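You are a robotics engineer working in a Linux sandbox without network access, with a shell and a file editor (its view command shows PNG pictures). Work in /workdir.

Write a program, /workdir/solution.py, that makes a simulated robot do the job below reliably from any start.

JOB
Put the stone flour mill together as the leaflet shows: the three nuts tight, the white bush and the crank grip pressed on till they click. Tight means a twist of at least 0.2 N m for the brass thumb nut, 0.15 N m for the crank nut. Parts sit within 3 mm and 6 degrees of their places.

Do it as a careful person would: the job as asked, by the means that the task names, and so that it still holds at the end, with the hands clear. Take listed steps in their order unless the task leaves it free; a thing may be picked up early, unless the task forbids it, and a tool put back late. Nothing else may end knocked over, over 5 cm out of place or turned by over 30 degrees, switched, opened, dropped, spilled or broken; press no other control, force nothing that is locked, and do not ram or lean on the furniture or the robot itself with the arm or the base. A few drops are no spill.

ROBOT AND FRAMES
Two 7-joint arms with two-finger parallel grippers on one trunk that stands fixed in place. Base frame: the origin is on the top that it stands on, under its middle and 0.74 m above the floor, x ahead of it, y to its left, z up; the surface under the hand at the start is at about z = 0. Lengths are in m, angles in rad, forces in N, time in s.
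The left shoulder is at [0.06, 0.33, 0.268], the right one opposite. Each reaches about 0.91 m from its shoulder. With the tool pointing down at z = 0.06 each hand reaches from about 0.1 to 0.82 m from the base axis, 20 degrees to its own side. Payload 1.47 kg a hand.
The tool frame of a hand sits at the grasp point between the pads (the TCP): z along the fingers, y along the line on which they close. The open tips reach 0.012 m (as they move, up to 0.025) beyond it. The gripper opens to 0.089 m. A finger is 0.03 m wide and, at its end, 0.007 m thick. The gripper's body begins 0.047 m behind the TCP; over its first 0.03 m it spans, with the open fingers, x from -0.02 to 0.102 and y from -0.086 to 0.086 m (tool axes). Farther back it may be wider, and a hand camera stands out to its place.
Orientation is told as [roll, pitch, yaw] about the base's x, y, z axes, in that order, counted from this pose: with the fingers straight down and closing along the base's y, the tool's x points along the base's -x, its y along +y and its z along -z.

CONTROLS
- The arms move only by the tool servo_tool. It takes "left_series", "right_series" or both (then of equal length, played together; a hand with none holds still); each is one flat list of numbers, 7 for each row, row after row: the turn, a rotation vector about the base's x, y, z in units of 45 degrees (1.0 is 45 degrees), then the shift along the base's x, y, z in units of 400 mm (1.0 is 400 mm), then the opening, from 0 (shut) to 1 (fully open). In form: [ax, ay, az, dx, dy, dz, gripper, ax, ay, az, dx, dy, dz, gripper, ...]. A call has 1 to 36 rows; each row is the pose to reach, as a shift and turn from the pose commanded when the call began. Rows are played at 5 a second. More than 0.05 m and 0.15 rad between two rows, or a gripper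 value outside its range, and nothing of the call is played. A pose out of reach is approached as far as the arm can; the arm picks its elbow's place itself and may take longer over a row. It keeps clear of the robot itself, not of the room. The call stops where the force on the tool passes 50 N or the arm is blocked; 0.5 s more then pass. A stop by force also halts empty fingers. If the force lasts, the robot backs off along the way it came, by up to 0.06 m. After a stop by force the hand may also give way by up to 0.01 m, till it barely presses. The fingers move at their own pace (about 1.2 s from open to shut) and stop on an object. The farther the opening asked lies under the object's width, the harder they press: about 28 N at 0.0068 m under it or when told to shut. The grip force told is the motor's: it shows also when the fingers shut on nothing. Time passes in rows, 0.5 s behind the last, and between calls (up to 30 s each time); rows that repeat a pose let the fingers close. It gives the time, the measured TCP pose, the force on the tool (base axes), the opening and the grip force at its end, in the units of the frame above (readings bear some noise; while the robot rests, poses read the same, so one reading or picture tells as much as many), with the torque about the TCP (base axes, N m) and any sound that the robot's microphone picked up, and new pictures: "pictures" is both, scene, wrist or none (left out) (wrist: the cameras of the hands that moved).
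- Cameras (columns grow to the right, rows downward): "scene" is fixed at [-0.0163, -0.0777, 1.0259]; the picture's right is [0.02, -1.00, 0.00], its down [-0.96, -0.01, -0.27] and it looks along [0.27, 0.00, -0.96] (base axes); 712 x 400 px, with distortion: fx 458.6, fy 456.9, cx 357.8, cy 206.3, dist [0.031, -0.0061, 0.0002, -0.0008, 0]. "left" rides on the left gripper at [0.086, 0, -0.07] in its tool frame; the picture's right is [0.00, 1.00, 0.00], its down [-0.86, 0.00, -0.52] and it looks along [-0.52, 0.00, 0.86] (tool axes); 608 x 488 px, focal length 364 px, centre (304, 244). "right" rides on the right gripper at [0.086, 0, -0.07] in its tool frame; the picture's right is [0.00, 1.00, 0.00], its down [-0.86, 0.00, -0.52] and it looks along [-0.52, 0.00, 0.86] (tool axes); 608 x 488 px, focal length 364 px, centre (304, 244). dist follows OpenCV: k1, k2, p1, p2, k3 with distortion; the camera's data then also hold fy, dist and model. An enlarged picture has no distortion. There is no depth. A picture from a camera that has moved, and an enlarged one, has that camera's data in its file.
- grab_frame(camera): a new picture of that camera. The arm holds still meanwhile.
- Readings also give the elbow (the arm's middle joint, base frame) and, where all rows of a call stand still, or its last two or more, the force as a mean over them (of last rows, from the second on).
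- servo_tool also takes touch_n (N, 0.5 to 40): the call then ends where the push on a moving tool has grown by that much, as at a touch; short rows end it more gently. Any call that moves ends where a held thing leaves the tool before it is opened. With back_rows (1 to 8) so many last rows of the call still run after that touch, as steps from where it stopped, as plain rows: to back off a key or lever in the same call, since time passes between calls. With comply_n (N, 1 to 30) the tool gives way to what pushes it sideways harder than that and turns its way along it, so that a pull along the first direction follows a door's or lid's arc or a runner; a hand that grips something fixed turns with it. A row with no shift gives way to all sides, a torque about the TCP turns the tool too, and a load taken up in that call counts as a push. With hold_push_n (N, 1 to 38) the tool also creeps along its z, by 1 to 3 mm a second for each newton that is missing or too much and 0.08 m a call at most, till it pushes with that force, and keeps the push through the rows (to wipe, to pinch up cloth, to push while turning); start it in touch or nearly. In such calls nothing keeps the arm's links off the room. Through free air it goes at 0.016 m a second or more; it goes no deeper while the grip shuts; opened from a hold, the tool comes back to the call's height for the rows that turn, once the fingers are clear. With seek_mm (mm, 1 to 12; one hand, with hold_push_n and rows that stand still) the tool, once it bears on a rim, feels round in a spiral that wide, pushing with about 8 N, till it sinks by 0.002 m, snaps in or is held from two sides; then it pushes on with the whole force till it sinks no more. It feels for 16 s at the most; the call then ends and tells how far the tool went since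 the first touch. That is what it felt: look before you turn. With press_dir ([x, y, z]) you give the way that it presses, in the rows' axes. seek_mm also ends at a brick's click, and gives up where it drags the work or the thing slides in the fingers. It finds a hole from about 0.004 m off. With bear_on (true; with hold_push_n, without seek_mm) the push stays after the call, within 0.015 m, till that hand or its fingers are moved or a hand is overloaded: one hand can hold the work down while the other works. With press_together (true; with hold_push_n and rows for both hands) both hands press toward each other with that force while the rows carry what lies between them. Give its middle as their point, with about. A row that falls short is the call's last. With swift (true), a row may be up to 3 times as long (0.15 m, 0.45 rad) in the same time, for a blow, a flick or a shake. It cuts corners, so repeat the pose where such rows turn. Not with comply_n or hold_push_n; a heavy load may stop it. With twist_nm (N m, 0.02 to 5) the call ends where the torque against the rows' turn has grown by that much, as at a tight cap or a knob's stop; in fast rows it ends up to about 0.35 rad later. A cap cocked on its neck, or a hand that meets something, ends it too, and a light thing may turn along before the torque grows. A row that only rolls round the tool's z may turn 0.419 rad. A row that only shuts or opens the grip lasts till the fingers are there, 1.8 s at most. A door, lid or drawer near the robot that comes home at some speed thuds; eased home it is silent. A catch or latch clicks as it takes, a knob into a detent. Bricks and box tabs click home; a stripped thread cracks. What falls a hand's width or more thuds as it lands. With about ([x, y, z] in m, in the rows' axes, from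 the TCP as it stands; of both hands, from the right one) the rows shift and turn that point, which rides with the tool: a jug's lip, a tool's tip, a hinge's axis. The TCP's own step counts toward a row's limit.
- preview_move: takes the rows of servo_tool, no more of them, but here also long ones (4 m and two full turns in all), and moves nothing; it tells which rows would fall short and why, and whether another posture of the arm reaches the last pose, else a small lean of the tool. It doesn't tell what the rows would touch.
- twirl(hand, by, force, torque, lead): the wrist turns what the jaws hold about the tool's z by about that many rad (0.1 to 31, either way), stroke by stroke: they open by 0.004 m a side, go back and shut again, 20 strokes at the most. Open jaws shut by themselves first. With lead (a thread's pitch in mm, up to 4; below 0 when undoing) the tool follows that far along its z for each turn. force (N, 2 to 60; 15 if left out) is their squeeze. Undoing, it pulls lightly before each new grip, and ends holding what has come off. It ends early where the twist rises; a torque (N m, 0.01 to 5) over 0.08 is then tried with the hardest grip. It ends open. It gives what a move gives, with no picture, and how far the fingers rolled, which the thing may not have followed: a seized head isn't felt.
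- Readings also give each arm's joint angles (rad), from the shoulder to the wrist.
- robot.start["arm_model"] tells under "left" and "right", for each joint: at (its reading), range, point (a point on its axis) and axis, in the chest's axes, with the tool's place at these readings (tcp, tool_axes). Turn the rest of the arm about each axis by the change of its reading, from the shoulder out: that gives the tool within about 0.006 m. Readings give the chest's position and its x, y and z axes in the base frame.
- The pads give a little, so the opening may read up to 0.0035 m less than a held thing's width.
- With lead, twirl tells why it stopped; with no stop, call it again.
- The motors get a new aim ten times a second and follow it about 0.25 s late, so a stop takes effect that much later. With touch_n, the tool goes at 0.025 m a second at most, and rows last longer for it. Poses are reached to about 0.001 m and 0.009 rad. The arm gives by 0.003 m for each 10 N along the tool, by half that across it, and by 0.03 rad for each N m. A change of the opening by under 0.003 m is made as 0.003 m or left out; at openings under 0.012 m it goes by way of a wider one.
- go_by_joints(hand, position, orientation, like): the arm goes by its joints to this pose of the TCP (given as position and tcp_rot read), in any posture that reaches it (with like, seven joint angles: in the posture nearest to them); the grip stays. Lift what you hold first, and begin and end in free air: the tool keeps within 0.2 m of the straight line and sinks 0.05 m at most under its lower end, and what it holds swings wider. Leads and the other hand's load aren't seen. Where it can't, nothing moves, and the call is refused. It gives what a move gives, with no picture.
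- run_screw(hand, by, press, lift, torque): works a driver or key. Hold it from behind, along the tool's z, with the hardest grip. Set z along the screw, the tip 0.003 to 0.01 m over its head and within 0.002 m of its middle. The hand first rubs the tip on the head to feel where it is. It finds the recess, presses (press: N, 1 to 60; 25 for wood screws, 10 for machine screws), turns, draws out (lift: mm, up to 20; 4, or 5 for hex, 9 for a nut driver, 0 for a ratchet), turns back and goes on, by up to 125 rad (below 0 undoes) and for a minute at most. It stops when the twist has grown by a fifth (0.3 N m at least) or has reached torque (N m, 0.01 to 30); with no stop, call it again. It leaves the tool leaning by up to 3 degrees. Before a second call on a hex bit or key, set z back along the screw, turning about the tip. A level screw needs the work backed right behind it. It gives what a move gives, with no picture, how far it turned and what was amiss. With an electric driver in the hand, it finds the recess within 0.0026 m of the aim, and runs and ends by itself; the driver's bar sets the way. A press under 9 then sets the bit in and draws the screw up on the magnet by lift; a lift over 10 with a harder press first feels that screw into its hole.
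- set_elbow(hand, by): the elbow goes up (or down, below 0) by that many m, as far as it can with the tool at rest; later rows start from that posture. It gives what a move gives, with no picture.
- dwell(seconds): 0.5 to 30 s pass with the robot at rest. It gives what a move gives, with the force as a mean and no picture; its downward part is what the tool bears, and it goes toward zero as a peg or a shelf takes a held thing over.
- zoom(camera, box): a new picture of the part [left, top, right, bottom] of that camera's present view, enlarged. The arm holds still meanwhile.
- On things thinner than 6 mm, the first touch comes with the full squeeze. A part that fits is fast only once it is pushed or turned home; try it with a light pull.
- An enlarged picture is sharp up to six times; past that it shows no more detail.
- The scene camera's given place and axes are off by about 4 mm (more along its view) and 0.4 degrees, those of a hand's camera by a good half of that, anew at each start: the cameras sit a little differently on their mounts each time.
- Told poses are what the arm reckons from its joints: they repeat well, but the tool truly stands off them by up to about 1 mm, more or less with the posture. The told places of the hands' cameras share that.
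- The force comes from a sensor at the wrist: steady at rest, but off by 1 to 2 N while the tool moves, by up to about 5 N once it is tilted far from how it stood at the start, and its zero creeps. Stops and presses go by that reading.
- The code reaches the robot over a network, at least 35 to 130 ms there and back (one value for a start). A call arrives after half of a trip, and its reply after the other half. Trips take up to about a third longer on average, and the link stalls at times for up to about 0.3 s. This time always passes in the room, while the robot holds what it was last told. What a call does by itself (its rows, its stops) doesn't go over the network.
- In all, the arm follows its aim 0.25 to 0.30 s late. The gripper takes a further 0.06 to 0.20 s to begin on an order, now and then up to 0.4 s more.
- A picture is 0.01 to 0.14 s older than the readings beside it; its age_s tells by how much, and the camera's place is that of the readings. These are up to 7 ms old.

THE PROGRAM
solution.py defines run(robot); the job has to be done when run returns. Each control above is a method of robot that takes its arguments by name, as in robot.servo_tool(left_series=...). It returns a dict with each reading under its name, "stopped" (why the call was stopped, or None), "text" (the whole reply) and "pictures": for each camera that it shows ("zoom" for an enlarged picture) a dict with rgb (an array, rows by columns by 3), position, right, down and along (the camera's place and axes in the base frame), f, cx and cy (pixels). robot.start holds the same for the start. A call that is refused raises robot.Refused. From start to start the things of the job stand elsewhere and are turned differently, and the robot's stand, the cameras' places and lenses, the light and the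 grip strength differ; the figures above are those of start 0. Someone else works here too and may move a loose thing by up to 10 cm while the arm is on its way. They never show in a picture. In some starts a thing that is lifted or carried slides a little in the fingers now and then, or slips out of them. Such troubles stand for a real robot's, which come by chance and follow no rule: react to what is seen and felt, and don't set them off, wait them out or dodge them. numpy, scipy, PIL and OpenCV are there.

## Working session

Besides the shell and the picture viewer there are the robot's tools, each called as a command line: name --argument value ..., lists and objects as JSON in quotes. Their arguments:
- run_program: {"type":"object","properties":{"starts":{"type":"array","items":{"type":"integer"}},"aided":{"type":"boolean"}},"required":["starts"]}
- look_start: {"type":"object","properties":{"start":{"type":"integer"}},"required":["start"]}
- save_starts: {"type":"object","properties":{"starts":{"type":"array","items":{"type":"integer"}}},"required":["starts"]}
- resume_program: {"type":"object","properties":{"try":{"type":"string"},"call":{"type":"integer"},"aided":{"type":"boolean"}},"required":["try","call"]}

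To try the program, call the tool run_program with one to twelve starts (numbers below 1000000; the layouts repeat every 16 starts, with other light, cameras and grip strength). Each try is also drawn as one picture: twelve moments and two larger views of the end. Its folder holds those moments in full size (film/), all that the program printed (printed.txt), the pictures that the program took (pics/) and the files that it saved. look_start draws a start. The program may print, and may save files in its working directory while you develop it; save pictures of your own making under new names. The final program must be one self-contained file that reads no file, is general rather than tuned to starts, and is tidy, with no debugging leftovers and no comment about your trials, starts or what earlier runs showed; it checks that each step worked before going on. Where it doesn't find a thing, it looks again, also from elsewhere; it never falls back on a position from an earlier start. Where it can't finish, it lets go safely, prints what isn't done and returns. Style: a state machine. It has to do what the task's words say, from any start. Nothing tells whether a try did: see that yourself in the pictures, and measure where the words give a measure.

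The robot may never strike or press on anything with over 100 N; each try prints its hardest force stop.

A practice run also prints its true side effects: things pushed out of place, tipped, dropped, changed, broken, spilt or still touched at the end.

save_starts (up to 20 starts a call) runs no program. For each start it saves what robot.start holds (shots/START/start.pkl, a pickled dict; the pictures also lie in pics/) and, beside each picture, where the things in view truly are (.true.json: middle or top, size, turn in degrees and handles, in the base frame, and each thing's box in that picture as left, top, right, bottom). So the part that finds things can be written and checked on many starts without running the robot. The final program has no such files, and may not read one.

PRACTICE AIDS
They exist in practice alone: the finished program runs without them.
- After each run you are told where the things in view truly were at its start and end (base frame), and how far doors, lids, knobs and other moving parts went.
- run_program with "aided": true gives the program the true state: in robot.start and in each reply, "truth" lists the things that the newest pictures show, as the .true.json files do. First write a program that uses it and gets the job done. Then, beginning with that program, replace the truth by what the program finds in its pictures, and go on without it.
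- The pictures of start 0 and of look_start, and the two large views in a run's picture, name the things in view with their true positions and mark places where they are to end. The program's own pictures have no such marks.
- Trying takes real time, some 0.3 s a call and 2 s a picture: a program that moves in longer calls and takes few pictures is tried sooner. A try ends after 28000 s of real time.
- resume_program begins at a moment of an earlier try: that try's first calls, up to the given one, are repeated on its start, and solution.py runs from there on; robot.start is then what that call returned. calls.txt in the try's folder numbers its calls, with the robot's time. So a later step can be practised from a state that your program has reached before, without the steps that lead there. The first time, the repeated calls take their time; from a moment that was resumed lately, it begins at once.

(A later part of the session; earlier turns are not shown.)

run_program --starts '[104,105,106,107,108,109,110,111,112,113,114,115]'

```text
start 104: the program ran to its end; ended at 678 s after 369 calls; force stops 0; side effects: none; picture: runs/039_start104/film.png
truly, at the start (base frame, m): mill base middle [0.366, 0.172, 0.06], turned -89.0 degrees; flour drawer middle [0.145, -0.162, 0.017], turned -114.0 degrees; cork pad middle [0.249, 0.068, 0.004], turned -82.0 degrees; runner stone middle [0.259, 0.166, 0.01], turned 95.0 degrees; mill pillar middle [0.413, 0.031, 0.027], turned 16.0 degrees; mill pillar middle [0.47, -0.032, 0.027], turned 89.0 degrees; mill bridge middle [0.328, 0.408, 0.004], turned 160.0 degrees; grain hopper middle [0.117, -0.002, 0.028], turned 116.0 degrees; hopper lid middle [0.483, 0.131, 0.007], turned 83.0 degrees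; drive shaft middle [0.5, 0.225, 0.062], turned -105.0 degrees; mill crank middle [0.298, -0.056, 0.013], turned 161.0 degrees; crank washer middle [0.442, 0.461, 0.003], turned -50.0 degrees; brass thumb nut middle [0.335, 0.004, 0.009], turned 142.0 degrees; brass thumb nut middle [0.432, -0.186, 0.009], turned -122.0 degrees; shaft bush middle [0.416, -0.035, 0.008], turned -51.0 degrees; crank nut middle [0.446, 0.416, 0.009], turned 99.0 degrees
truly, at the end (base frame, m): mill base middle [0.366, 0.172, 0.06], turned -89.0 degrees; flour drawer middle [0.345, 0.172, 0.026], turned -89.0 degrees; cork pad middle [0.366, 0.172, 0.055], turned -94.0 degrees; bed stone middle [0.143, 0.237, 0.008], turned -118.0 degrees; stone spring middle [0.329, 0.057, 0.007], turned 2.0 degrees; runner stone middle [0.344, 0.311, 0.01], turned 120.0 degrees; stone casing middle [0.171, 0.457, 0.026], turned -124.0 degrees; mill pillar middle [0.413, 0.031, 0.027], turned 16.0 degrees; mill pillar middle [0.47, -0.032, 0.027], turned 89.0 degrees; mill bridge middle [0.328, 0.408, 0.004], turned 160.0 degrees; grain hopper middle [0.117, -0.002, 0.028], turned 116.0 degrees; hopper lid middle [0.483, 0.131, 0.007], turned 83.0 degrees; drive shaft middle [0.5, 0.225, 0.062], turned -105.0 degrees; mill crank middle [0.298, -0.056, 0.013], turned 161.0 degrees; brass thumb nut middle [0.335, 0.004, 0.009], turned 142.0 degrees; brass thumb nut middle [0.432, -0.186, 0.009], turned -122.0 degrees
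not done: the spring is not fitted

start 105: the program ran to its end; ended at 414 s after 219 calls; force stops 0; side effects: none; picture: runs/039_start105/film.png
truly, at the start (base frame, m): mill base middle [0.284, 0.123, 0.06], turned -85.0 degrees; flour drawer middle [0.15, -0.087, 0.017], turned 150.0 degrees; cork pad middle [0.271, -0.038, 0.004], turned -85.0 degrees; bed stone middle [0.373, 0.294, 0.008], turned -40.0 degrees; stone spring middle [0.194, 0.134, 0.008], turned 142.0 degrees; runner stone middle [0.483, 0.313, 0.01], turned -174.0 degrees; stone casing middle [0.247, 0.359, 0.026], turned 128.0 degrees; mill pillar middle [0.518, -0.094, 0.027], turned 150.0 degrees; mill bridge middle [0.612, 0.294, 0.004], turned 146.0 degrees; grain hopper middle [0.388, 0.153, 0.028], turned -163.0 degrees; hopper lid middle [0.47, 0.033, 0.007], turned 13.0 degrees; drive shaft middle [0.499, 0.138, 0.062], turned -56.0 degrees; mill crank middle [0.453, -0.069, 0.013], turned 107.0 degrees; brass thumb nut middle [0.34, -0.153, 0.009], turned 130.0 degrees; brass thumb nut middle [0.49, -0.21, 0.009], turned 77.0 degrees; shaft bush middle [0.368, -0.1, 0.008], turned 41.0 degrees
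truly, at the end (base frame, m): mill base middle [0.284, 0.123, 0.06], turned -85.0 degrees; cork pad middle [0.284, 0.123, 0.055], turned -81.0 degrees; bed stone middle [0.285, 0.122, 0.067], turned -83.0 degrees; runner stone middle [0.284, 0.123, 0.085], turned 155.0 degrees; stone casing middle [0.247, 0.359, 0.026], turned 128.0 degrees; mill pillar middle [0.518, -0.094, 0.027], turned 150.0 degrees; mill pillar middle [0.216, -0.027, 0.009], turned -124.0 degrees; mill bridge middle [0.612, 0.294, 0.004], turned 146.0 degrees; grain hopper middle [0.388, 0.153, 0.028], turned -163.0 degrees; hopper lid middle [0.47, 0.033, 0.007], turned 13.0 degrees; drive shaft middle [0.499, 0.138, 0.062], turned -56.0 degrees; mill crank middle [0.453, -0.069, 0.013], turned 107.0 degrees; brass thumb nut middle [0.34, -0.153, 0.009], turned 130.0 degrees; brass thumb nut middle [0.49, -0.21, 0.009], turned 77.0 degrees; shaft bush middle [0.368, -0.1, 0.008], turned 41.0 degrees; crank nut middle [0.495, 0.21, 0.009], turned 162.0 degrees

start 106: the program ran to its end; ended at 1363 s after 748 calls; force stops 0; side effects: none; picture: runs/039_start106/film.png
truly, at the start (base frame, m): mill base middle [0.339, 0.04, 0.06], turned 153.0 degrees; flour drawer middle [0.273, -0.085, 0.017], turned -90.0 degrees; cork pad middle [0.482, 0.234, 0.004], turned 94.0 degrees; bed stone middle [0.215, 0.185, 0.008], turned 15.0 degrees; stone spring middle [0.215, 0.013, 0.008], turned 168.0 degrees; runner stone middle [0.455, -0.097, 0.01], turned -6.0 degrees; stone casing middle [0.211, 0.306, 0.026], turned -99.0 degrees; mill pillar middle [0.289, 0.179, 0.027], turned 103.0 degrees; mill pillar middle [0.292, -0.172, 0.027], turned 179.0 degrees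; mill bridge middle [0.656, 0.267, 0.004], turned 117.0 degrees; grain hopper middle [0.164, -0.124, 0.028], turned -10.0 degrees; hopper lid middle [0.388, -0.22, 0.007], turned 40.0 degrees; drive shaft middle [0.498, 0.099, 0.062], turned -83.0 degrees; mill crank middle [0.411, -0.322, 0.013], turned 45.0 degrees; crank washer middle [0.37, 0.311, 0.003], turned 136.0 degrees; brass thumb nut middle [0.462, -0.156, 0.009], turned -28.0 degrees
truly, at the end (base frame, m): mill base middle [0.339, 0.039, 0.06], turned 153.0 degrees; flour drawer middle [0.349, 0.058, 0.026], turned 153.0 degrees; stone casing middle [0.339, 0.04, 0.073], turned -141.0 degrees; mill pillar middle [0.291, 0.064, 0.073], turned -56.0 degrees; mill pillar middle [0.387, 0.015, 0.073], turned -162.0 degrees; mill bridge middle [0.339, 0.04, 0.104], turned 153.0 degrees; grain hopper middle [0.339, 0.04, 0.13], turned 23.0 degrees; hopper lid middle [0.339, 0.04, 0.159], turned 78.0 degrees; drive shaft middle [0.339, 0.04, 0.141], turned -88.0 degrees; mill crank middle [0.337, 0.077, 0.184], turned 92.0 degrees; crank washer middle [0.404, -0.022, 0.003], turned 123.0 degrees; brass thumb nut middle [0.387, 0.015, 0.116], turned -38.0 degrees; brass thumb nut middle [0.291, 0.064, 0.116], turned -55.0 degrees; shaft bush middle [0.339, 0.04, 0.166], turned -150.0 degrees; crank nut middle [0.44, 0.28, 0.009], turned 58.0 degrees; crank grip middle [0.461, -0.026, 0.012], turned 51.0 degrees
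not done: the washer is not fitted

start 107: the program ran to its end; ended at 510 s after 282 calls; force stops 0; side effects: none; picture: runs/039_start107/film.png
truly, at the start (base frame, m): mill base middle [0.084, -0.158, 0.06], turned -153.0 degrees; flour drawer middle [0.242, -0.098, 0.017], turned -81.0 degrees; cork pad middle [0.382, -0.035, 0.004], turned -75.0 degrees; bed stone middle [0.615, 0.354, 0.008], turned 162.0 degrees; stone spring middle [0.315, 0.414, 0.008], turned 125.0 degrees; runner stone middle [0.165, 0.257, 0.01], turned -152.0 degrees; stone casing middle [0.296, 0.195, 0.026], turned 91.0 degrees; mill pillar middle [0.473, -0.046, 0.027], turned 66.0 degrees; mill bridge middle [0.467, 0.262, 0.004], turned -86.0 degrees; grain hopper middle [0.259, 0.106, 0.028], turned 78.0 degrees; hopper lid middle [0.304, -0.231, 0.007], turned -179.0 degrees; drive shaft middle [0.471, 0.017, 0.062], turned -123.0 degrees; mill crank middle [0.462, -0.135, 0.013], turned -45.0 degrees; crank washer middle [0.451, 0.108, 0.003], turned 37.0 degrees; brass thumb nut middle [0.387, -0.262, 0.009], turned -69.0 degrees; brass thumb nut middle [0.184, -0.014, 0.009], turned -47.0 degrees
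truly, at the end (base frame, m): mill base middle [0.216, -0.111, 0.06], turned -162.0 degrees; flour drawer middle [0.21, -0.092, 0.026], turned -162.0 degrees; cork pad middle [0.216, -0.111, 0.055], turned -65.0 degrees; bed stone middle [0.615, 0.354, 0.008], turned 162.0 degrees; stone spring middle [0.274, 0.557, 0.007], turned 115.0 degrees; runner stone middle [0.165, 0.257, 0.01], turned -152.0 degrees; stone casing middle [0.296, 0.195, 0.026], turned 91.0 degrees; mill pillar middle [0.473, -0.046, 0.027], turned 66.0 degrees; mill pillar middle [0.217, -0.294, 0.027], turned 147.0 degrees; mill bridge middle [0.467, 0.262, 0.004], turned -86.0 degrees; grain hopper middle [0.259, 0.106, 0.028], turned 78.0 degrees; hopper lid middle [0.304, -0.231, 0.007], turned -179.0 degrees; drive shaft middle [0.471, 0.017, 0.062], turned -123.0 degrees; mill crank middle [0.462, -0.135, 0.013], turned -45.0 degrees; crank washer middle [0.451, 0.108, 0.003], turned 37.0 degrees; brass thumb nut middle [0.343, -0.056, 0.009], turned -77.0 degrees
not done: the spring is not fitted

start 108: the program ran to its end; ended at 1355 s after 718 calls; force stops 0; side effects: none; picture: runs/039_start108/film.png
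truly, at the start (base frame, m): mill base middle [0.324, -0.069, 0.06], turned -97.0 degrees; flour drawer middle [0.291, -0.469, 0.017], turned 58.0 degrees; cork pad middle [0.179, 0.013, 0.004], turned 72.0 degrees; bed stone middle [0.359, 0.292, 0.008], turned -123.0 degrees; stone spring middle [0.508, 0.127, 0.008], turned 38.0 degrees; runner stone middle [0.67, 0.087, 0.01], turned -133.0 degrees; stone casing middle [0.498, 0.304, 0.026], turned -87.0 degrees; mill pillar middle [0.245, -0.195, 0.027], turned -156.0 degrees; mill bridge middle [0.551, 0.034, 0.004], turned 97.0 degrees; grain hopper middle [0.456, -0.123, 0.028], turned 179.0 degrees; hopper lid middle [0.433, -0.417, 0.007], turned 157.0 degrees; drive shaft middle [0.469, -0.012, 0.062], turned -83.0 degrees; mill crank middle [0.414, -0.254, 0.013], turned -78.0 degrees; crank washer middle [0.307, 0.107, 0.003], turned -93.0 degrees; brass thumb nut middle [0.227, -0.144, 0.009], turned -129.0 degrees; shaft bush middle [0.21, -0.34, 0.008], turned 119.0 degrees
truly, at the end (base frame, m): mill base middle [0.324, -0.069, 0.06], turned -97.0 degrees; flour drawer middle [0.304, -0.067, 0.026], turned -97.0 degrees; stone casing middle [0.324, -0.07, 0.073], turned -154.0 degrees; mill pillar middle [0.331, -0.016, 0.073], turned 53.0 degrees; mill bridge middle [0.324, -0.07, 0.104], turned 83.0 degrees; grain hopper middle [0.324, -0.07, 0.13], turned -153.0 degrees; hopper lid middle [0.433, -0.417, 0.007], turned 157.0 degrees; drive shaft middle [0.413, -0.109, 0.027], turned -162.0 degrees; mill crank middle [0.414, -0.254, 0.013], turned -78.0 degrees; crank washer middle [0.307, 0.107, 0.003], turned -93.0 degrees; brass thumb nut middle [0.331, -0.016, 0.116], turned 69.0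 degrees; crank nut middle [0.339, 0.052, 0.009], turned 39.0 degrees; crank grip middle [0.404, 0.151, 0.012], turned 153.0 degrees; corner post middle [0.237, -0.66, 0.073], turned -90.0 degrees; warmer pane middle [0.255, -0.77, 0.054], turned -90.0 degrees; heat dial middle [0.137, -0.71, 0.008], turned -65.0 degrees
not done: the shaft is not fitted

start 109: the program ran to its end; ended at 2116 s after 1200 calls; force stops 0; side effects: fm crank nut on the floor; picture: runs/039_start109/film.png
truly, at the start (base frame, m): mill base middle [0.297, 0.095, 0.06], turned -88.0 degrees; flour drawer middle [0.097, -0.114, 0.017], turned -5.0 degrees; cork pad middle [0.143, 0.248, 0.004], turned -101.0 degrees; bed stone middle [0.27, 0.33, 0.008], turned -149.0 degrees; runner stone middle [0.262, 0.434, 0.01], turned -168.0 degrees; stone casing middle [0.36, 0.241, 0.026], turned -47.0 degrees; mill pillar middle [0.131, -0.012, 0.027], turned -167.0 degrees; mill pillar middle [0.33, -0.136, 0.027], turned -87.0 degrees; mill bridge middle [0.524, 0.182, 0.004], turned -109.0 degrees; grain hopper middle [0.325, -0.05, 0.028], turned 31.0 degrees; hopper lid middle [0.192, 0.081, 0.007], turned -37.0 degrees; drive shaft middle [0.422, 0.153, 0.062], turned -81.0 degrees; mill crank middle [0.359, -0.23, 0.013], turned 104.0 degrees; crank washer middle [0.477, 0.291, 0.003], turned -90.0 degrees; brass thumb nut middle [0.413, -0.064, 0.009], turned 98.0 degrees; brass thumb nut middle [0.116, 0.044, 0.009], turned 18.0 degrees
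truly, at the end (base frame, m): mill base middle [0.297, 0.095, 0.06], turned -88.0 degrees; flour drawer middle [0.277, 0.095, 0.026], turned -88.0 degrees; stone casing middle [0.298, 0.095, 0.073], turned -75.0 degrees; mill pillar middle [0.3, 0.041, 0.073], turned 120.0 degrees; mill pillar middle [0.296, 0.149, 0.073], turned -69.0 degrees; mill bridge middle [0.298, 0.095, 0.104], turned 92.0 degrees; grain hopper middle [0.298, 0.095, 0.13], turned -9.0 degrees; hopper lid middle [0.298, 0.095, 0.159], turned -170.0 degrees; drive shaft middle [0.298, 0.096, 0.141], turned -91.0 degrees; mill crank middle [0.298, 0.132, 0.184], turned 89.0 degrees; crank washer middle [0.298, 0.096, 0.187], turned -123.0 degrees; brass thumb nut middle [0.295, 0.149, 0.116], turned 109.0 degrees; brass thumb nut middle [0.299, 0.041, 0.116], turned -52.0 degrees; shaft bush middle [0.298, 0.095, 0.166], turned 85.0 degrees; crank nut middle [-1.387, 0.462, -0.726], turned 10.0 degrees; crank grip middle [0.401, 0.458, 0.012], turned 60.0 degrees
not done: the crank nut is not fitted

start 110: the program ran to its end; ended at 1623 s after 874 calls; force stops 0; side effects: none; picture: runs/039_start110/film.png
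truly, at the start (base frame, m): mill base middle [0.35, -0.088, 0.06], turned -96.0 degrees; flour drawer middle [0.406, -0.312, 0.017], turned 83.0 degrees; cork pad middle [0.312, 0.153, 0.004], turned -38.0 degrees; stone spring middle [0.416, 0.108, 0.008], turned 147.0 degrees; runner stone middle [0.348, 0.262, 0.01], turned -165.0 degrees; stone casing middle [0.46, 0.299, 0.026], turned -32.0 degrees; mill pillar middle [0.369, -0.229, 0.027], turned 133.0 degrees; mill bridge middle [0.575, 0.064, 0.004], turned -159.0 degrees; grain hopper middle [0.209, -0.106, 0.028], turned 28.0 degrees; hopper lid middle [0.337, -0.462, 0.007], turned 39.0 degrees; drive shaft middle [0.457, -0.01, 0.062], turned -106.0 degrees; mill crank middle [0.156, -0.398, 0.013], turned -105.0 degrees; crank washer middle [0.377, 0.088, 0.003], turned 59.0 degrees; brass thumb nut middle [0.302, -0.374, 0.009], turned 86.0 degrees; shaft bush middle [0.447, -0.117, 0.008], turned -33.0 degrees; crank nut middle [0.591, 0.154, 0.009], turned 132.0 degrees
truly, at the end (base frame, m): mill base middle [0.35, -0.088, 0.06], turned -96.0 degrees; flour drawer middle [0.33, -0.086, 0.026], turned -96.0 degrees; runner stone middle [0.35, -0.088, 0.085], turned -156.0 degrees; stone casing middle [0.35, -0.089, 0.073], turned -83.0 degrees; mill pillar middle [0.356, -0.035, 0.074], turned 47.0 degrees; mill pillar middle [0.344, -0.142, 0.073], turned 142.0 degrees; mill bridge middle [0.349, -0.088, 0.104], turned 84.0 degrees; grain hopper middle [0.28, -0.249, 0.028], turned 88.0 degrees; hopper lid middle [0.337, -0.462, 0.007], turned 39.0 degrees; drive shaft middle [0.457, -0.01, 0.062], turned -106.0 degrees; mill crank middle [0.156, -0.398, 0.013], turned -105.0 degrees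; crank washer middle [0.377, 0.088, 0.003], turned 59.0 degrees; brass thumb nut middle [0.344, -0.142, 0.116], turned 57.0 degrees; brass thumb nut middle [0.403, -0.005, 0.009], turned -98.0 degrees; shaft bush middle [0.447, -0.117, 0.008], turned -33.0 degrees; crank nut middle [0.591, 0.154, 0.009], turned 132.0 degrees
not done: the brass nut is not fitted

start 111: the program ran to its end; ended at 1923 s after 1061 calls; force stops 0; side effects: none; picture: runs/039_start111/film.png
truly, at the start (base frame, m): mill base middle [0.197, -0.001, 0.06], turned 178.0 degrees; flour drawer middle [0.4, -0.277, 0.017], turned -79.0 degrees; cork pad middle [0.415, 0.288, 0.004], turned 142.0 degrees; bed stone middle [0.325, 0.262, 0.008], turned -49.0 degrees; stone spring middle [0.215, 0.281, 0.008], turned 70.0 degrees; runner stone middle [0.33, 0.389, 0.01], turned -117.0 degrees; stone casing middle [0.212, 0.135, 0.026], turned 19.0 degrees; mill pillar middle [0.268, -0.095, 0.027], turned -137.0 degrees; mill pillar middle [0.295, -0.327, 0.027], turned -63.0 degrees; mill bridge middle [0.607, 0.215, 0.004], turned 8.0 degrees; grain hopper middle [0.338, -0.133, 0.028], turned 119.0 degrees; hopper lid middle [0.098, -0.163, 0.007], turned 139.0 degrees; drive shaft middle [0.404, -0.045, 0.062], turned -84.0 degrees; mill crank middle [0.423, 0.093, 0.013], turned 139.0 degrees; crank washer middle [0.294, 0.099, 0.003], turned -86.0 degrees; brass thumb nut middle [0.479, -0.101, 0.009], turned -168.0 degrees
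truly, at the end (base frame, m): mill base middle [0.197, -0.002, 0.06], turned 178.0 degrees; stone casing middle [0.197, -0.001, 0.073], turned 31.0 degrees; mill pillar middle [0.144, 0.0, 0.073], turned -140.0 degrees; mill pillar middle [0.251, -0.003, 0.073], turned -5.0 degrees; mill bridge middle [0.198, -0.002, 0.104], turned -2.0 degrees; grain hopper middle [0.197, -0.002, 0.13], turned 117.0 degrees; hopper lid middle [0.197, -0.002, 0.159], turned 123.0 degrees; drive shaft middle [0.197, -0.002, 0.141], turned -9.0 degrees; mill crank middle [0.161, 0.0, 0.189], turned 178.0 degrees; crank washer middle [0.197, -0.002, 0.186], turned 71.0 degrees; brass thumb nut middle [0.251, -0.004, 0.116], turned 171.0 degrees; brass thumb nut middle [0.143, 0.0, 0.116], turned -87.0 degrees; shaft bush middle [0.197, -0.002, 0.166], turned -84.0 degrees; crank nut middle [0.196, -0.002, 0.197], turned -149.0 degrees; crank grip middle [0.124, 0.001, 0.202], turned 45.0 degrees; warmer pane middle [0.255, -0.67, 0.054], turned -90.0 degrees

start 112: the program ran to its end; ended at 1163 s after 617 calls; force stops 0; side effects: none; picture: runs/039_start112/film.png
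truly, at the start (base frame, m): mill base middle [0.313, 0.021, 0.06], turned 7.0 degrees; flour drawer middle [0.187, -0.286, 0.017], turned -141.0 degrees; cork pad middle [0.133, 0.039, 0.004], turned 16.0 degrees; bed stone middle [0.173, 0.271, 0.008], turned -176.0 degrees; stone spring middle [0.182, 0.167, 0.008], turned 134.0 degrees; runner stone middle [0.103, 0.164, 0.01], turned -118.0 degrees; stone casing middle [0.588, 0.067, 0.026], turned -161.0 degrees; mill pillar middle [0.32, -0.136, 0.027], turned 153.0 degrees; mill pillar middle [0.317, -0.077, 0.027], turned 51.0 degrees; mill bridge middle [0.481, 0.043, 0.004], turned 79.0 degrees; grain hopper middle [0.375, -0.322, 0.028], turned -171.0 degrees; hopper lid middle [0.319, -0.222, 0.007], turned 124.0 degrees; drive shaft middle [0.377, 0.125, 0.062], turned -120.0 degrees; mill crank middle [0.413, -0.182, 0.013], turned -87.0 degrees; crank washer middle [0.453, 0.235, 0.003], turned -80.0 degrees; brass thumb nut middle [0.075, -0.087, 0.009], turned 62.0 degrees
truly, at the end (base frame, m): mill base middle [0.313, 0.021, 0.06], turned 7.0 degrees; flour drawer middle [0.315, 0.001, 0.026], turned 7.0 degrees; runner stone middle [0.313, 0.021, 0.085], turned -112.0 degrees; stone casing middle [0.312, 0.021, 0.073], turned -170.0 degrees; mill pillar middle [0.259, 0.015, 0.074], turned -154.0 degrees; mill pillar middle [0.366, 0.027, 0.073], turned 97.0 degrees; mill bridge middle [0.312, 0.021, 0.104], turned -173.0 degrees; grain hopper middle [0.375, -0.322, 0.028], turned -171.0 degrees; hopper lid middle [0.319, -0.222, 0.007], turned 124.0 degrees; drive shaft middle [0.377, 0.125, 0.062], turned -120.0 degrees; mill crank middle [0.413, -0.182, 0.013], turned -87.0 degrees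; crank washer middle [0.453, 0.235, 0.003], turned -80.0 degrees; brass thumb nut middle [-0.013, -0.089, 0.009], turned 64.0 degrees; brass thumb nut middle [0.366, 0.027, 0.116], turned -14.0 degrees; shaft bush middle [0.394, -0.091, 0.008], turned -124.0 degrees; crank nut middle [0.662, 0.049, 0.009], turned -162.0 degrees
not done: the brass nut is not fitted

start 113: the program ran to its end; ended at 712 s after 435 calls; force stops 0; side effects: none; picture: runs/039_start113/film.png
truly, at the start (base frame, m): mill base middle [0.359, 0.024, 0.06], turned -86.0 degrees; cork pad middle [0.183, 0.135, 0.004], turned 169.0 degrees; stone spring middle [0.426, 0.338, 0.008], turned -161.0 degrees; runner stone middle [0.579, 0.12, 0.01], turned 179.0 degrees; stone casing middle [0.308, 0.233, 0.026], turned -158.0 degrees; mill pillar middle [0.279, -0.079, 0.027], turned 80.0 degrees; mill pillar middle [0.494, -0.041, 0.027], turned -86.0 degrees; mill bridge middle [0.264, 0.35, 0.004], turned -2.0 degrees; grain hopper middle [0.48, 0.156, 0.028], turned 150.0 degrees; hopper lid middle [0.425, -0.242, 0.007], turned -95.0 degrees; drive shaft middle [0.453, 0.065, 0.062], turned -77.0 degrees; mill crank middle [0.302, -0.166, 0.013], turned 43.0 degrees; crank washer middle [0.443, 0.423, 0.003], turned -1.0 degrees; brass thumb nut middle [0.262, 0.044, 0.009], turned 31.0 degrees; shaft bush middle [0.237, -0.042, 0.008], turned 0.0 degrees; crank nut middle [0.442, 0.273, 0.009], turned -5.0 degrees
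truly, at the end (base frame, m): mill base middle [0.359, 0.024, 0.06], turned -86.0 degrees; flour drawer middle [0.339, 0.022, 0.026], turned -86.0 degrees; cork pad middle [0.359, 0.024, 0.055], turned -160.0 degrees; bed stone middle [0.358, 0.025, 0.067], turned -80.0 degrees; runner stone middle [0.359, 0.024, 0.085], turned 154.0 degrees; stone casing middle [0.308, 0.233, 0.026], turned -158.0 degrees; mill pillar middle [0.363, -0.03, 0.074], turned 84.0 degrees; mill pillar middle [0.504, 0.053, 0.009], turned 162.0 degrees; mill bridge middle [0.264, 0.35, 0.004], turned -2.0 degrees; grain hopper middle [0.48, 0.156, 0.028], turned 150.0 degrees; drive shaft middle [0.453, 0.065, 0.062], turned -77.0 degrees; mill crank middle [0.302, -0.166, 0.013], turned 43.0 degrees; brass thumb nut middle [0.297, 0.151, 0.009], turned 91.0 degrees; brass thumb nut middle [0.059, -0.137, 0.009], turned 71.0 degrees; shaft bush middle [0.232, -0.121, 0.008], turned 29.0 degrees; crank grip middle [0.545, 0.301, 0.012], turned 152.0 degrees
not done: the pillar is not fitted

start 114: the program ran to its end; ended at 614 s after 345 calls; force stops 0; side effects: none; picture: runs/039_start114/film.png
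truly, at the start (base frame, m): mill base middle [0.324, 0.064, 0.06], turned -20.0 degrees; flour drawer middle [0.327, -0.062, 0.017], turned -87.0 degrees; cork pad middle [0.333, 0.209, 0.004], turned -18.0 degrees; bed stone middle [0.446, 0.229, 0.008], turned -96.0 degrees; stone spring middle [0.155, 0.134, 0.008], turned -23.0 degrees; runner stone middle [0.45, -0.051, 0.01], turned -81.0 degrees; stone casing middle [0.198, 0.26, 0.026], turned 26.0 degrees; mill pillar middle [0.134, -0.251, 0.027], turned -5.0 degrees; mill pillar middle [0.144, -0.204, 0.027], turned -9.0 degrees; mill bridge middle [0.48, 0.355, 0.004], turned -73.0 degrees; grain hopper middle [0.12, 0.001, 0.028], turned 83.0 degrees; hopper lid middle [0.374, -0.192, 0.007], turned -28.0 degrees; drive shaft middle [0.471, 0.11, 0.062], turned -66.0 degrees; mill crank middle [0.411, -0.287, 0.013], turned 156.0 degrees; crank washer middle [0.203, 0.432, 0.003], turned 87.0 degrees; brass thumb nut middle [0.508, -0.298, 0.009], turned 2.0 degrees
truly, at the end (base frame, m): mill base middle [0.324, 0.064, 0.06], turned -20.0 degrees; flour drawer middle [0.46, -0.029, 0.017], turned -30.0 degrees; cork pad middle [0.324, 0.064, 0.055], turned -22.0 degrees; bed stone middle [0.446, 0.229, 0.008], turned -96.0 degrees; stone spring middle [0.155, 0.134, 0.008], turned -23.0 degrees; runner stone middle [0.425, -0.104, 0.01], turned -90.0 degrees; stone casing middle [0.198, 0.26, 0.026], turned 26.0 degrees; mill pillar middle [0.134, -0.251, 0.027], turned -5.0 degrees; mill pillar middle [0.144, -0.204, 0.027], turned -9.0 degrees; mill bridge middle [0.48, 0.355, 0.004], turned -73.0 degrees; grain hopper middle [0.12, 0.001, 0.028], turned 83.0 degrees; hopper lid middle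 [0.374, -0.192, 0.007], turned -28.0 degrees; drive shaft middle [0.476, 0.128, 0.062], turned -69.0 degrees; mill crank middle [0.411, -0.287, 0.013], turned 156.0 degrees; crank washer middle [0.203, 0.432, 0.003], turned 87.0 degrees; brass thumb nut middle [0.508, -0.298, 0.009], turned 2.0 degrees
not done: the drawer is not fitted

start 115: the program ran to its end; ended at 1992 s after 1111 calls; force stops 0; side effects: none; picture: runs/039_start115/film.png
truly, at the start (base frame, m): mill base middle [0.353, -0.084, 0.06], turned 114.0 degrees; flour drawer middle [0.298, -0.255, 0.017], turned 88.0 degrees; cork pad middle [0.156, 0.273, 0.004], turned 73.0 degrees; bed stone middle [0.163, 0.0, 0.008], turned 26.0 degrees; stone spring middle [0.426, 0.22, 0.008], turned 138.0 degrees; runner stone middle [0.493, 0.283, 0.01], turned -140.0 degrees; stone casing middle [0.416, 0.081, 0.026], turned -83.0 degrees; mill pillar middle [0.429, -0.282, 0.027], turned 139.0 degrees; mill pillar middle [0.387, -0.283, 0.027], turned 53.0 degrees; mill bridge middle [0.546, 0.113, 0.004], turned 44.0 degrees; grain hopper middle [0.115, -0.082, 0.028], turned -1.0 degrees; hopper lid middle [0.188, -0.405, 0.007], turned 26.0 degrees; drive shaft middle [0.477, -0.044, 0.062], turned -64.0 degrees; mill crank middle [0.429, -0.221, 0.013], turned 151.0 degrees; crank washer middle [0.204, 0.141, 0.003], turned -126.0 degrees; brass thumb nut middle [0.214, -0.157, 0.009], turned 72.0 degrees
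truly, at the end (base frame, m): mill base middle [0.301, -0.033, 0.06], turned 120.0 degrees; stone casing middle [0.301, -0.033, 0.073], turned -68.0 degrees; mill pillar middle [0.328, -0.08, 0.073], turned -176.0 degrees; mill pillar middle [0.274, 0.013, 0.073], turned 158.0 degrees; mill bridge middle [0.301, -0.033, 0.104], turned 120.0 degrees; grain hopper middle [0.301, -0.033, 0.13], turned -158.0 degrees; hopper lid middle [0.301, -0.033, 0.159], turned 103.0 degrees; drive shaft middle [0.301, -0.033, 0.141], turned -67.0 degrees; mill crank middle [0.283, -0.002, 0.188], turned 120.0 degrees; crank washer middle [0.3, -0.033, 0.186], turned -155.0 degrees; brass thumb nut middle [0.328, -0.08, 0.116], turned 62.0 degrees; brass thumb nut middle [0.274, 0.013, 0.116], turned -56.0 degrees; shaft bush middle [0.301, -0.033, 0.166], turned -7.0 degrees; crank nut middle [0.3, -0.033, 0.197], turned -126.0 degrees; crank grip middle [0.264, 0.03, 0.202], turned -141.0 degrees; corner post middle [0.237, -0.66, 0.073], turned -90.0 degrees
```

```bash
cd /workdir/work; python3 sm.py 039 | cut -c1-260 | head -150
```

```text
== 039_start104
  c87 t168 f024 drawer: the drawer is not where it was
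  c174 t320 f046 spring: could not bring it over the mill and measure both: dropped on purpose
  c183 t332 f046 spring: the spring is not where it was
  c239 t415 f057 spring: it stuck 9 mm from its seat
  c247 t435 f061 spring: it stuck 6 mm from its seat
  c255 t451 f065 spring: it stuck 8 mm from its seat
  c305 t531 f088 spring: it stuck 23 mm from its seat
  c362 t662 f113 spring: could not pick it up: something is in the fingers' way
  c365 t669 f113 not done: the spring is not fitted
  end LEAVE t 669 real 933
== 039_start105
  c145 t268 f051 !! call 151 servo_tool {'heard': 'thud'}
  c145 t268 f051 pillar: could not bring it over the mill and measure both: dropped on purpose
  c152 t278 f051 pillar: the pillar is not where it was
  c211 t374 f065 pillar: could not look at a part from close by: the right hand did not get there
  c219 t414 f065 pillar: could not take the hands away and report: the right hand did not get there
  end LEAVE t 414 real 636
== 039_start106
  c156 t284 f052 !! call 162 servo_tool {'heard': 'thud'}
  c156 t284 f052 pillar: could not bring it over the mill and measure both: dropped on purpose
  c163 t294 f052 pillar: the pillar is not where it was
  c204 t357 f056 pillar: could not look at a part from close by: the right hand did not get there
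  c213 t380 f058 pillar: could not pick it up: something is in the fingers' way
  c481 t935 f156 !! call 487 servo_tool {'heard': 'thud'}
  c481 t935 f156 lid: could not bring it over the mill and measure both: dropped on purpose
  c488 t945 f156 lid: the lid is not where it was
  c602 t1114 f191 !! call 610 servo_tool {'heard': 'thud'}
  c602 t1114 f191 washer: could not bring it over the mill and measure both: dropped on purpose
  c611 t1127 f191 washer: the washer is not where it was
  c647 t1183 f191 washer: found no way to bring it
  c746 t1358 f191 not done: the washer is not fitted
  end LEAVE t 1358 real 2017
== 039_start107
  c138 t263 f053 !! call 144 servo_tool {'heard': 'thud'}
  c138 t263 f053 spring: could not bring it over the mill and measure both: dropped on purpose
  c145 t272 f053 spring: the spring is not where it was
  c181 t326 f053 spring: found no way to bring it
  c280 t504 f053 not done: the spring is not fitted
  end LEAVE t 504 real 689
== 039_start108
  c330 t649 f114 !! call 334 servo_tool {'stopped in row 4 (left hand)': 'the held thing left the tool; the commanded pose is now the measured one'}
  c330 t649 f114 hopper: could not pick it up: it did not come along
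  c336 t659 f114 hopper: the hopper is not where it was
  c398 t750 f139 shaft: could not bring it over the mill and measure both: dropped on purpose
  c407 t764 f139 shaft: the shaft is not where it was
  c715 t1348 f160 not done: the shaft is not fitted
  end LEAVE t 1348 real 1857
== 039_start109
  c111 t214 f025 drawer: the drawer is not where it was
  c172 t315 f039 drawer: could not bring it over the mill and measure both: dropped on purpose
  c181 t333 f039 drawer: the drawer is not where it was
  c261 t469 f064 spring: could not bring it over the mill and measure both: dropped on purpose
  c268 t479 f064 spring: the spring is not where it was
  c390 t683 f107 !! call 391 servo_tool {'stopped in row 4 (left hand)': 'the held thing left the tool; the commanded pose is now the measured one'}
  c390 t683 f107 runner stone: could not bring it over the mill and measure both: the left hand did not get there
  c392 t685 f107 runner stone: the runner stone is not where it was
  c574 t1048 f166 !! call 578 servo_tool {'stopped in row 4 (left hand)': 'the held thing left the tool; the commanded pose is now the measured one'}
  c574 t1048 f166 brass nut: could not pick it up: it did not come along
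  c580 t1056 f166 brass nut: the brass nut is not where it was
  c672 t1254 f186 hopper: could not bring it over the mill and measure both: dropped on purpose
  c679 t1266 f186 hopper: the hopper is not where it was
  c785 t1435 f225 !! call 791 servo_tool {'heard': 'thud'}
  c785 t1435 f225 bush: could not bring it over the mill and measure both: dropped on purpose
  c792 t1445 f225 bush: the bush is not where it was
  c837 t1518 f233 !! call 841 servo_tool {'stopped in row 4 (right hand)': 'the held thing left the tool; the commanded pose is now the measured one'}
  c837 t1518 f233 bush: could not pick it up: it did not come along
  c843 t1527 f233 bush: the bush is not where it was
  c986 t1754 f271 washer: could not bring it over the mill and measure both: dropped on purpose
  c993 t1764 f271 washer: the washer is not where it was
  c1054 t1858 f284 !! call 1062 servo_tool {'heard': 'thud'}
  c1054 t1858 f284 crank nut: could not bring it over the mill and measure both: dropped on purpose
  c1062 t1870 f284 !! call 1063 dwell {'heard': 'thud, thud'}
  c1063 t1871 f284 crank nut: the crank nut is not where it was
  c1098 t1925 f284 crank nut: found no way to bring it
  c1197 t2110 f284 not done: the crank nut is not fitted
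  end LEAVE t 2110 real 2777
== 039_start110
  c73 t152 f016 drawer: could not bring it over the mill and measure both: dropped on purpose
  c82 t167 f016 drawer: the drawer is not where it was
  c150 t294 f033 !! call 158 servo_tool {'heard': 'thud'}
  c150 t294 f033 spring: could not bring it over the mill and measure both: dropped on purpose
  c159 t308 f033 spring: the spring is not where it was
  c233 t434 f052 spring: could not pick it up: something is in the fingers' way
  c313 t572 f091 !! call 319 servo_tool {'heard': 'thud'}
  c313 t572 f091 runner stone: could not bring it over the mill and measure both: dropped on purpose
  c320 t584 f091 runner stone: the runner stone is not where it was
  c615 t1110 f236 !! call 623 servo_tool {'heard': 'thud'}
  c615 t1110 f236 brass nut: could not bring it over the mill and measure both: dropped on purpose
  c624 t1125 f236 brass nut: the brass nut is not where it was
  c735 t1369 f258 brass nut: found no way to bring it
  c870 t1617 f258 not done: the brass nut is not fitted
  end LEAVE t 1617 real 2127
== 039_start111
  c91 t172 f025 spring: the spring is not where it was
  c320 t655 f096 !! call 328 servo_tool {'heard': 'thud'}
  c320 t655 f096 brass nut: could not bring it over the mill and measure both: dropped on purpose
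  c329 t667 f096 brass nut: the brass nut is not where it was
  c485 t963 f151 !! call 492 servo_tool {'heard': 'thud'}
  c485 t963 f151 shaft: could not bring it over the mill and measure both: dropped on purpose
  c493 t975 f151 shaft: the shaft is not where it was
  c656 t1240 f201 !! call 662 servo_tool {'heard': 'thud'}
  c656 t1240 f201 bush: could not bring it over the mill and measure both: dropped on purpose
  c663 t1250 f201 bush: the bush is not where it was
  c823 t1499 f251 !! call 831 servo_tool {'heard': 'thud'}
  c823 t1499 f251 washer: could not bring it over the mill and measure both: dropped on purpose
  c832 t1513 f251 washer: the washer is not where it was
  end LEAVE t 1918 real 3208
== 039_start112
  c189 t350 f066 runner stone: could not bring it over the mill and measure both: dropped on purpose
  c196 t361 f066 runner stone: the runner stone is not where it was
  c258 t461 f084 pillar: could not bring it over the mill and measure both: dropped on purpose
  c267 t474 f084 pillar: the pillar is not where it was
  c392 t677 f127 !! call 393 servo_tool {'stopped in row 4 (left hand)': 'the held thing left the tool; the commanded pose is now the measured one'}
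  c392 t677 f127 brass nut: could not bring it over the mill and measure both: the left hand did not get there
  c394 t680 f127 brass nut: the brass nut is not where it was
  c568 t1007 f167 brass nut: could not look at a part from close by: the right hand did not get there
  c580 t1096 f167 brass nut: found no way to bring it
  c615 t1157 f167 not done: the brass nut is not fitted
  end LEAVE t 1157 real 1618
== 039_start113
  c38 t82 f003 !! call 44 servo_tool {'heard': 'thud'}
  c38 t82 f003 cork pad: could not bring it over the mill and measure both: dropped on purpose
  c45 t92 f003 cork pad: the cork pad is not where it was
  c291 t484 f098 !! call 297 servo_tool {'heard': 'thud'}
  c291 t484 f098 pillar: could not bring it over the mill and measure both: dropped on purpose
  c298 t494 f098 pillar: the pillar is not where it was
  c334 t547 f098 pillar: found no way to bring it
  c433 t707 f098 not done: the pillar is not fitted
  end LEAVE t 707 real 953
== 039_start114
  c56 t110 f012 !! call 62 servo_tool {'heard': 'thud'}
  c56 t110 f012 drawer: could not bring it over the mill and measure both: dropped on purpose
  c63 t121 f012 drawer: the drawer is not where it was
  c226 t420 f045 drawer: it stuck 45 mm before its place
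  c232 t428 f047 drawer: could not bring it over the mill and measure both: it sits askew in the fingers
  c270 t494 f068 drawer: it stuck 45 mm before its place
  c275 t500 f070 drawer: could not bring it over the mill and measure both: it sits askew in the fingers
  c298 t532 f084 drawer: it stuck 34 mm before its place
  c324 t576 f098 drawer: it stuck 32 mm before its place
  c330 t587 f100 drawer: could not bring it over the mill and measure both: it sits askew in the fingers
  c342 t606 f102 not done: the drawer is not fitted
  end LEAVE t 606 real 889
== 039_start115
  c132 t252 f044 !! call 138 servo_tool {'heard': 'thud'}
  c132 t252 f044 spring: could not bring it over the mill and measure both: dropped on purpose
  c139 t263 f044 spring: the spring is not where it was
  c212 t382 f068 runner stone: could not bring it over the mill and measure both: dropped on purpose
  c221 t396 f068 runner stone: the runner stone is not where it was
  c466 t901 f143 !! call 472 servo_tool {'heard': 'thud'}
```

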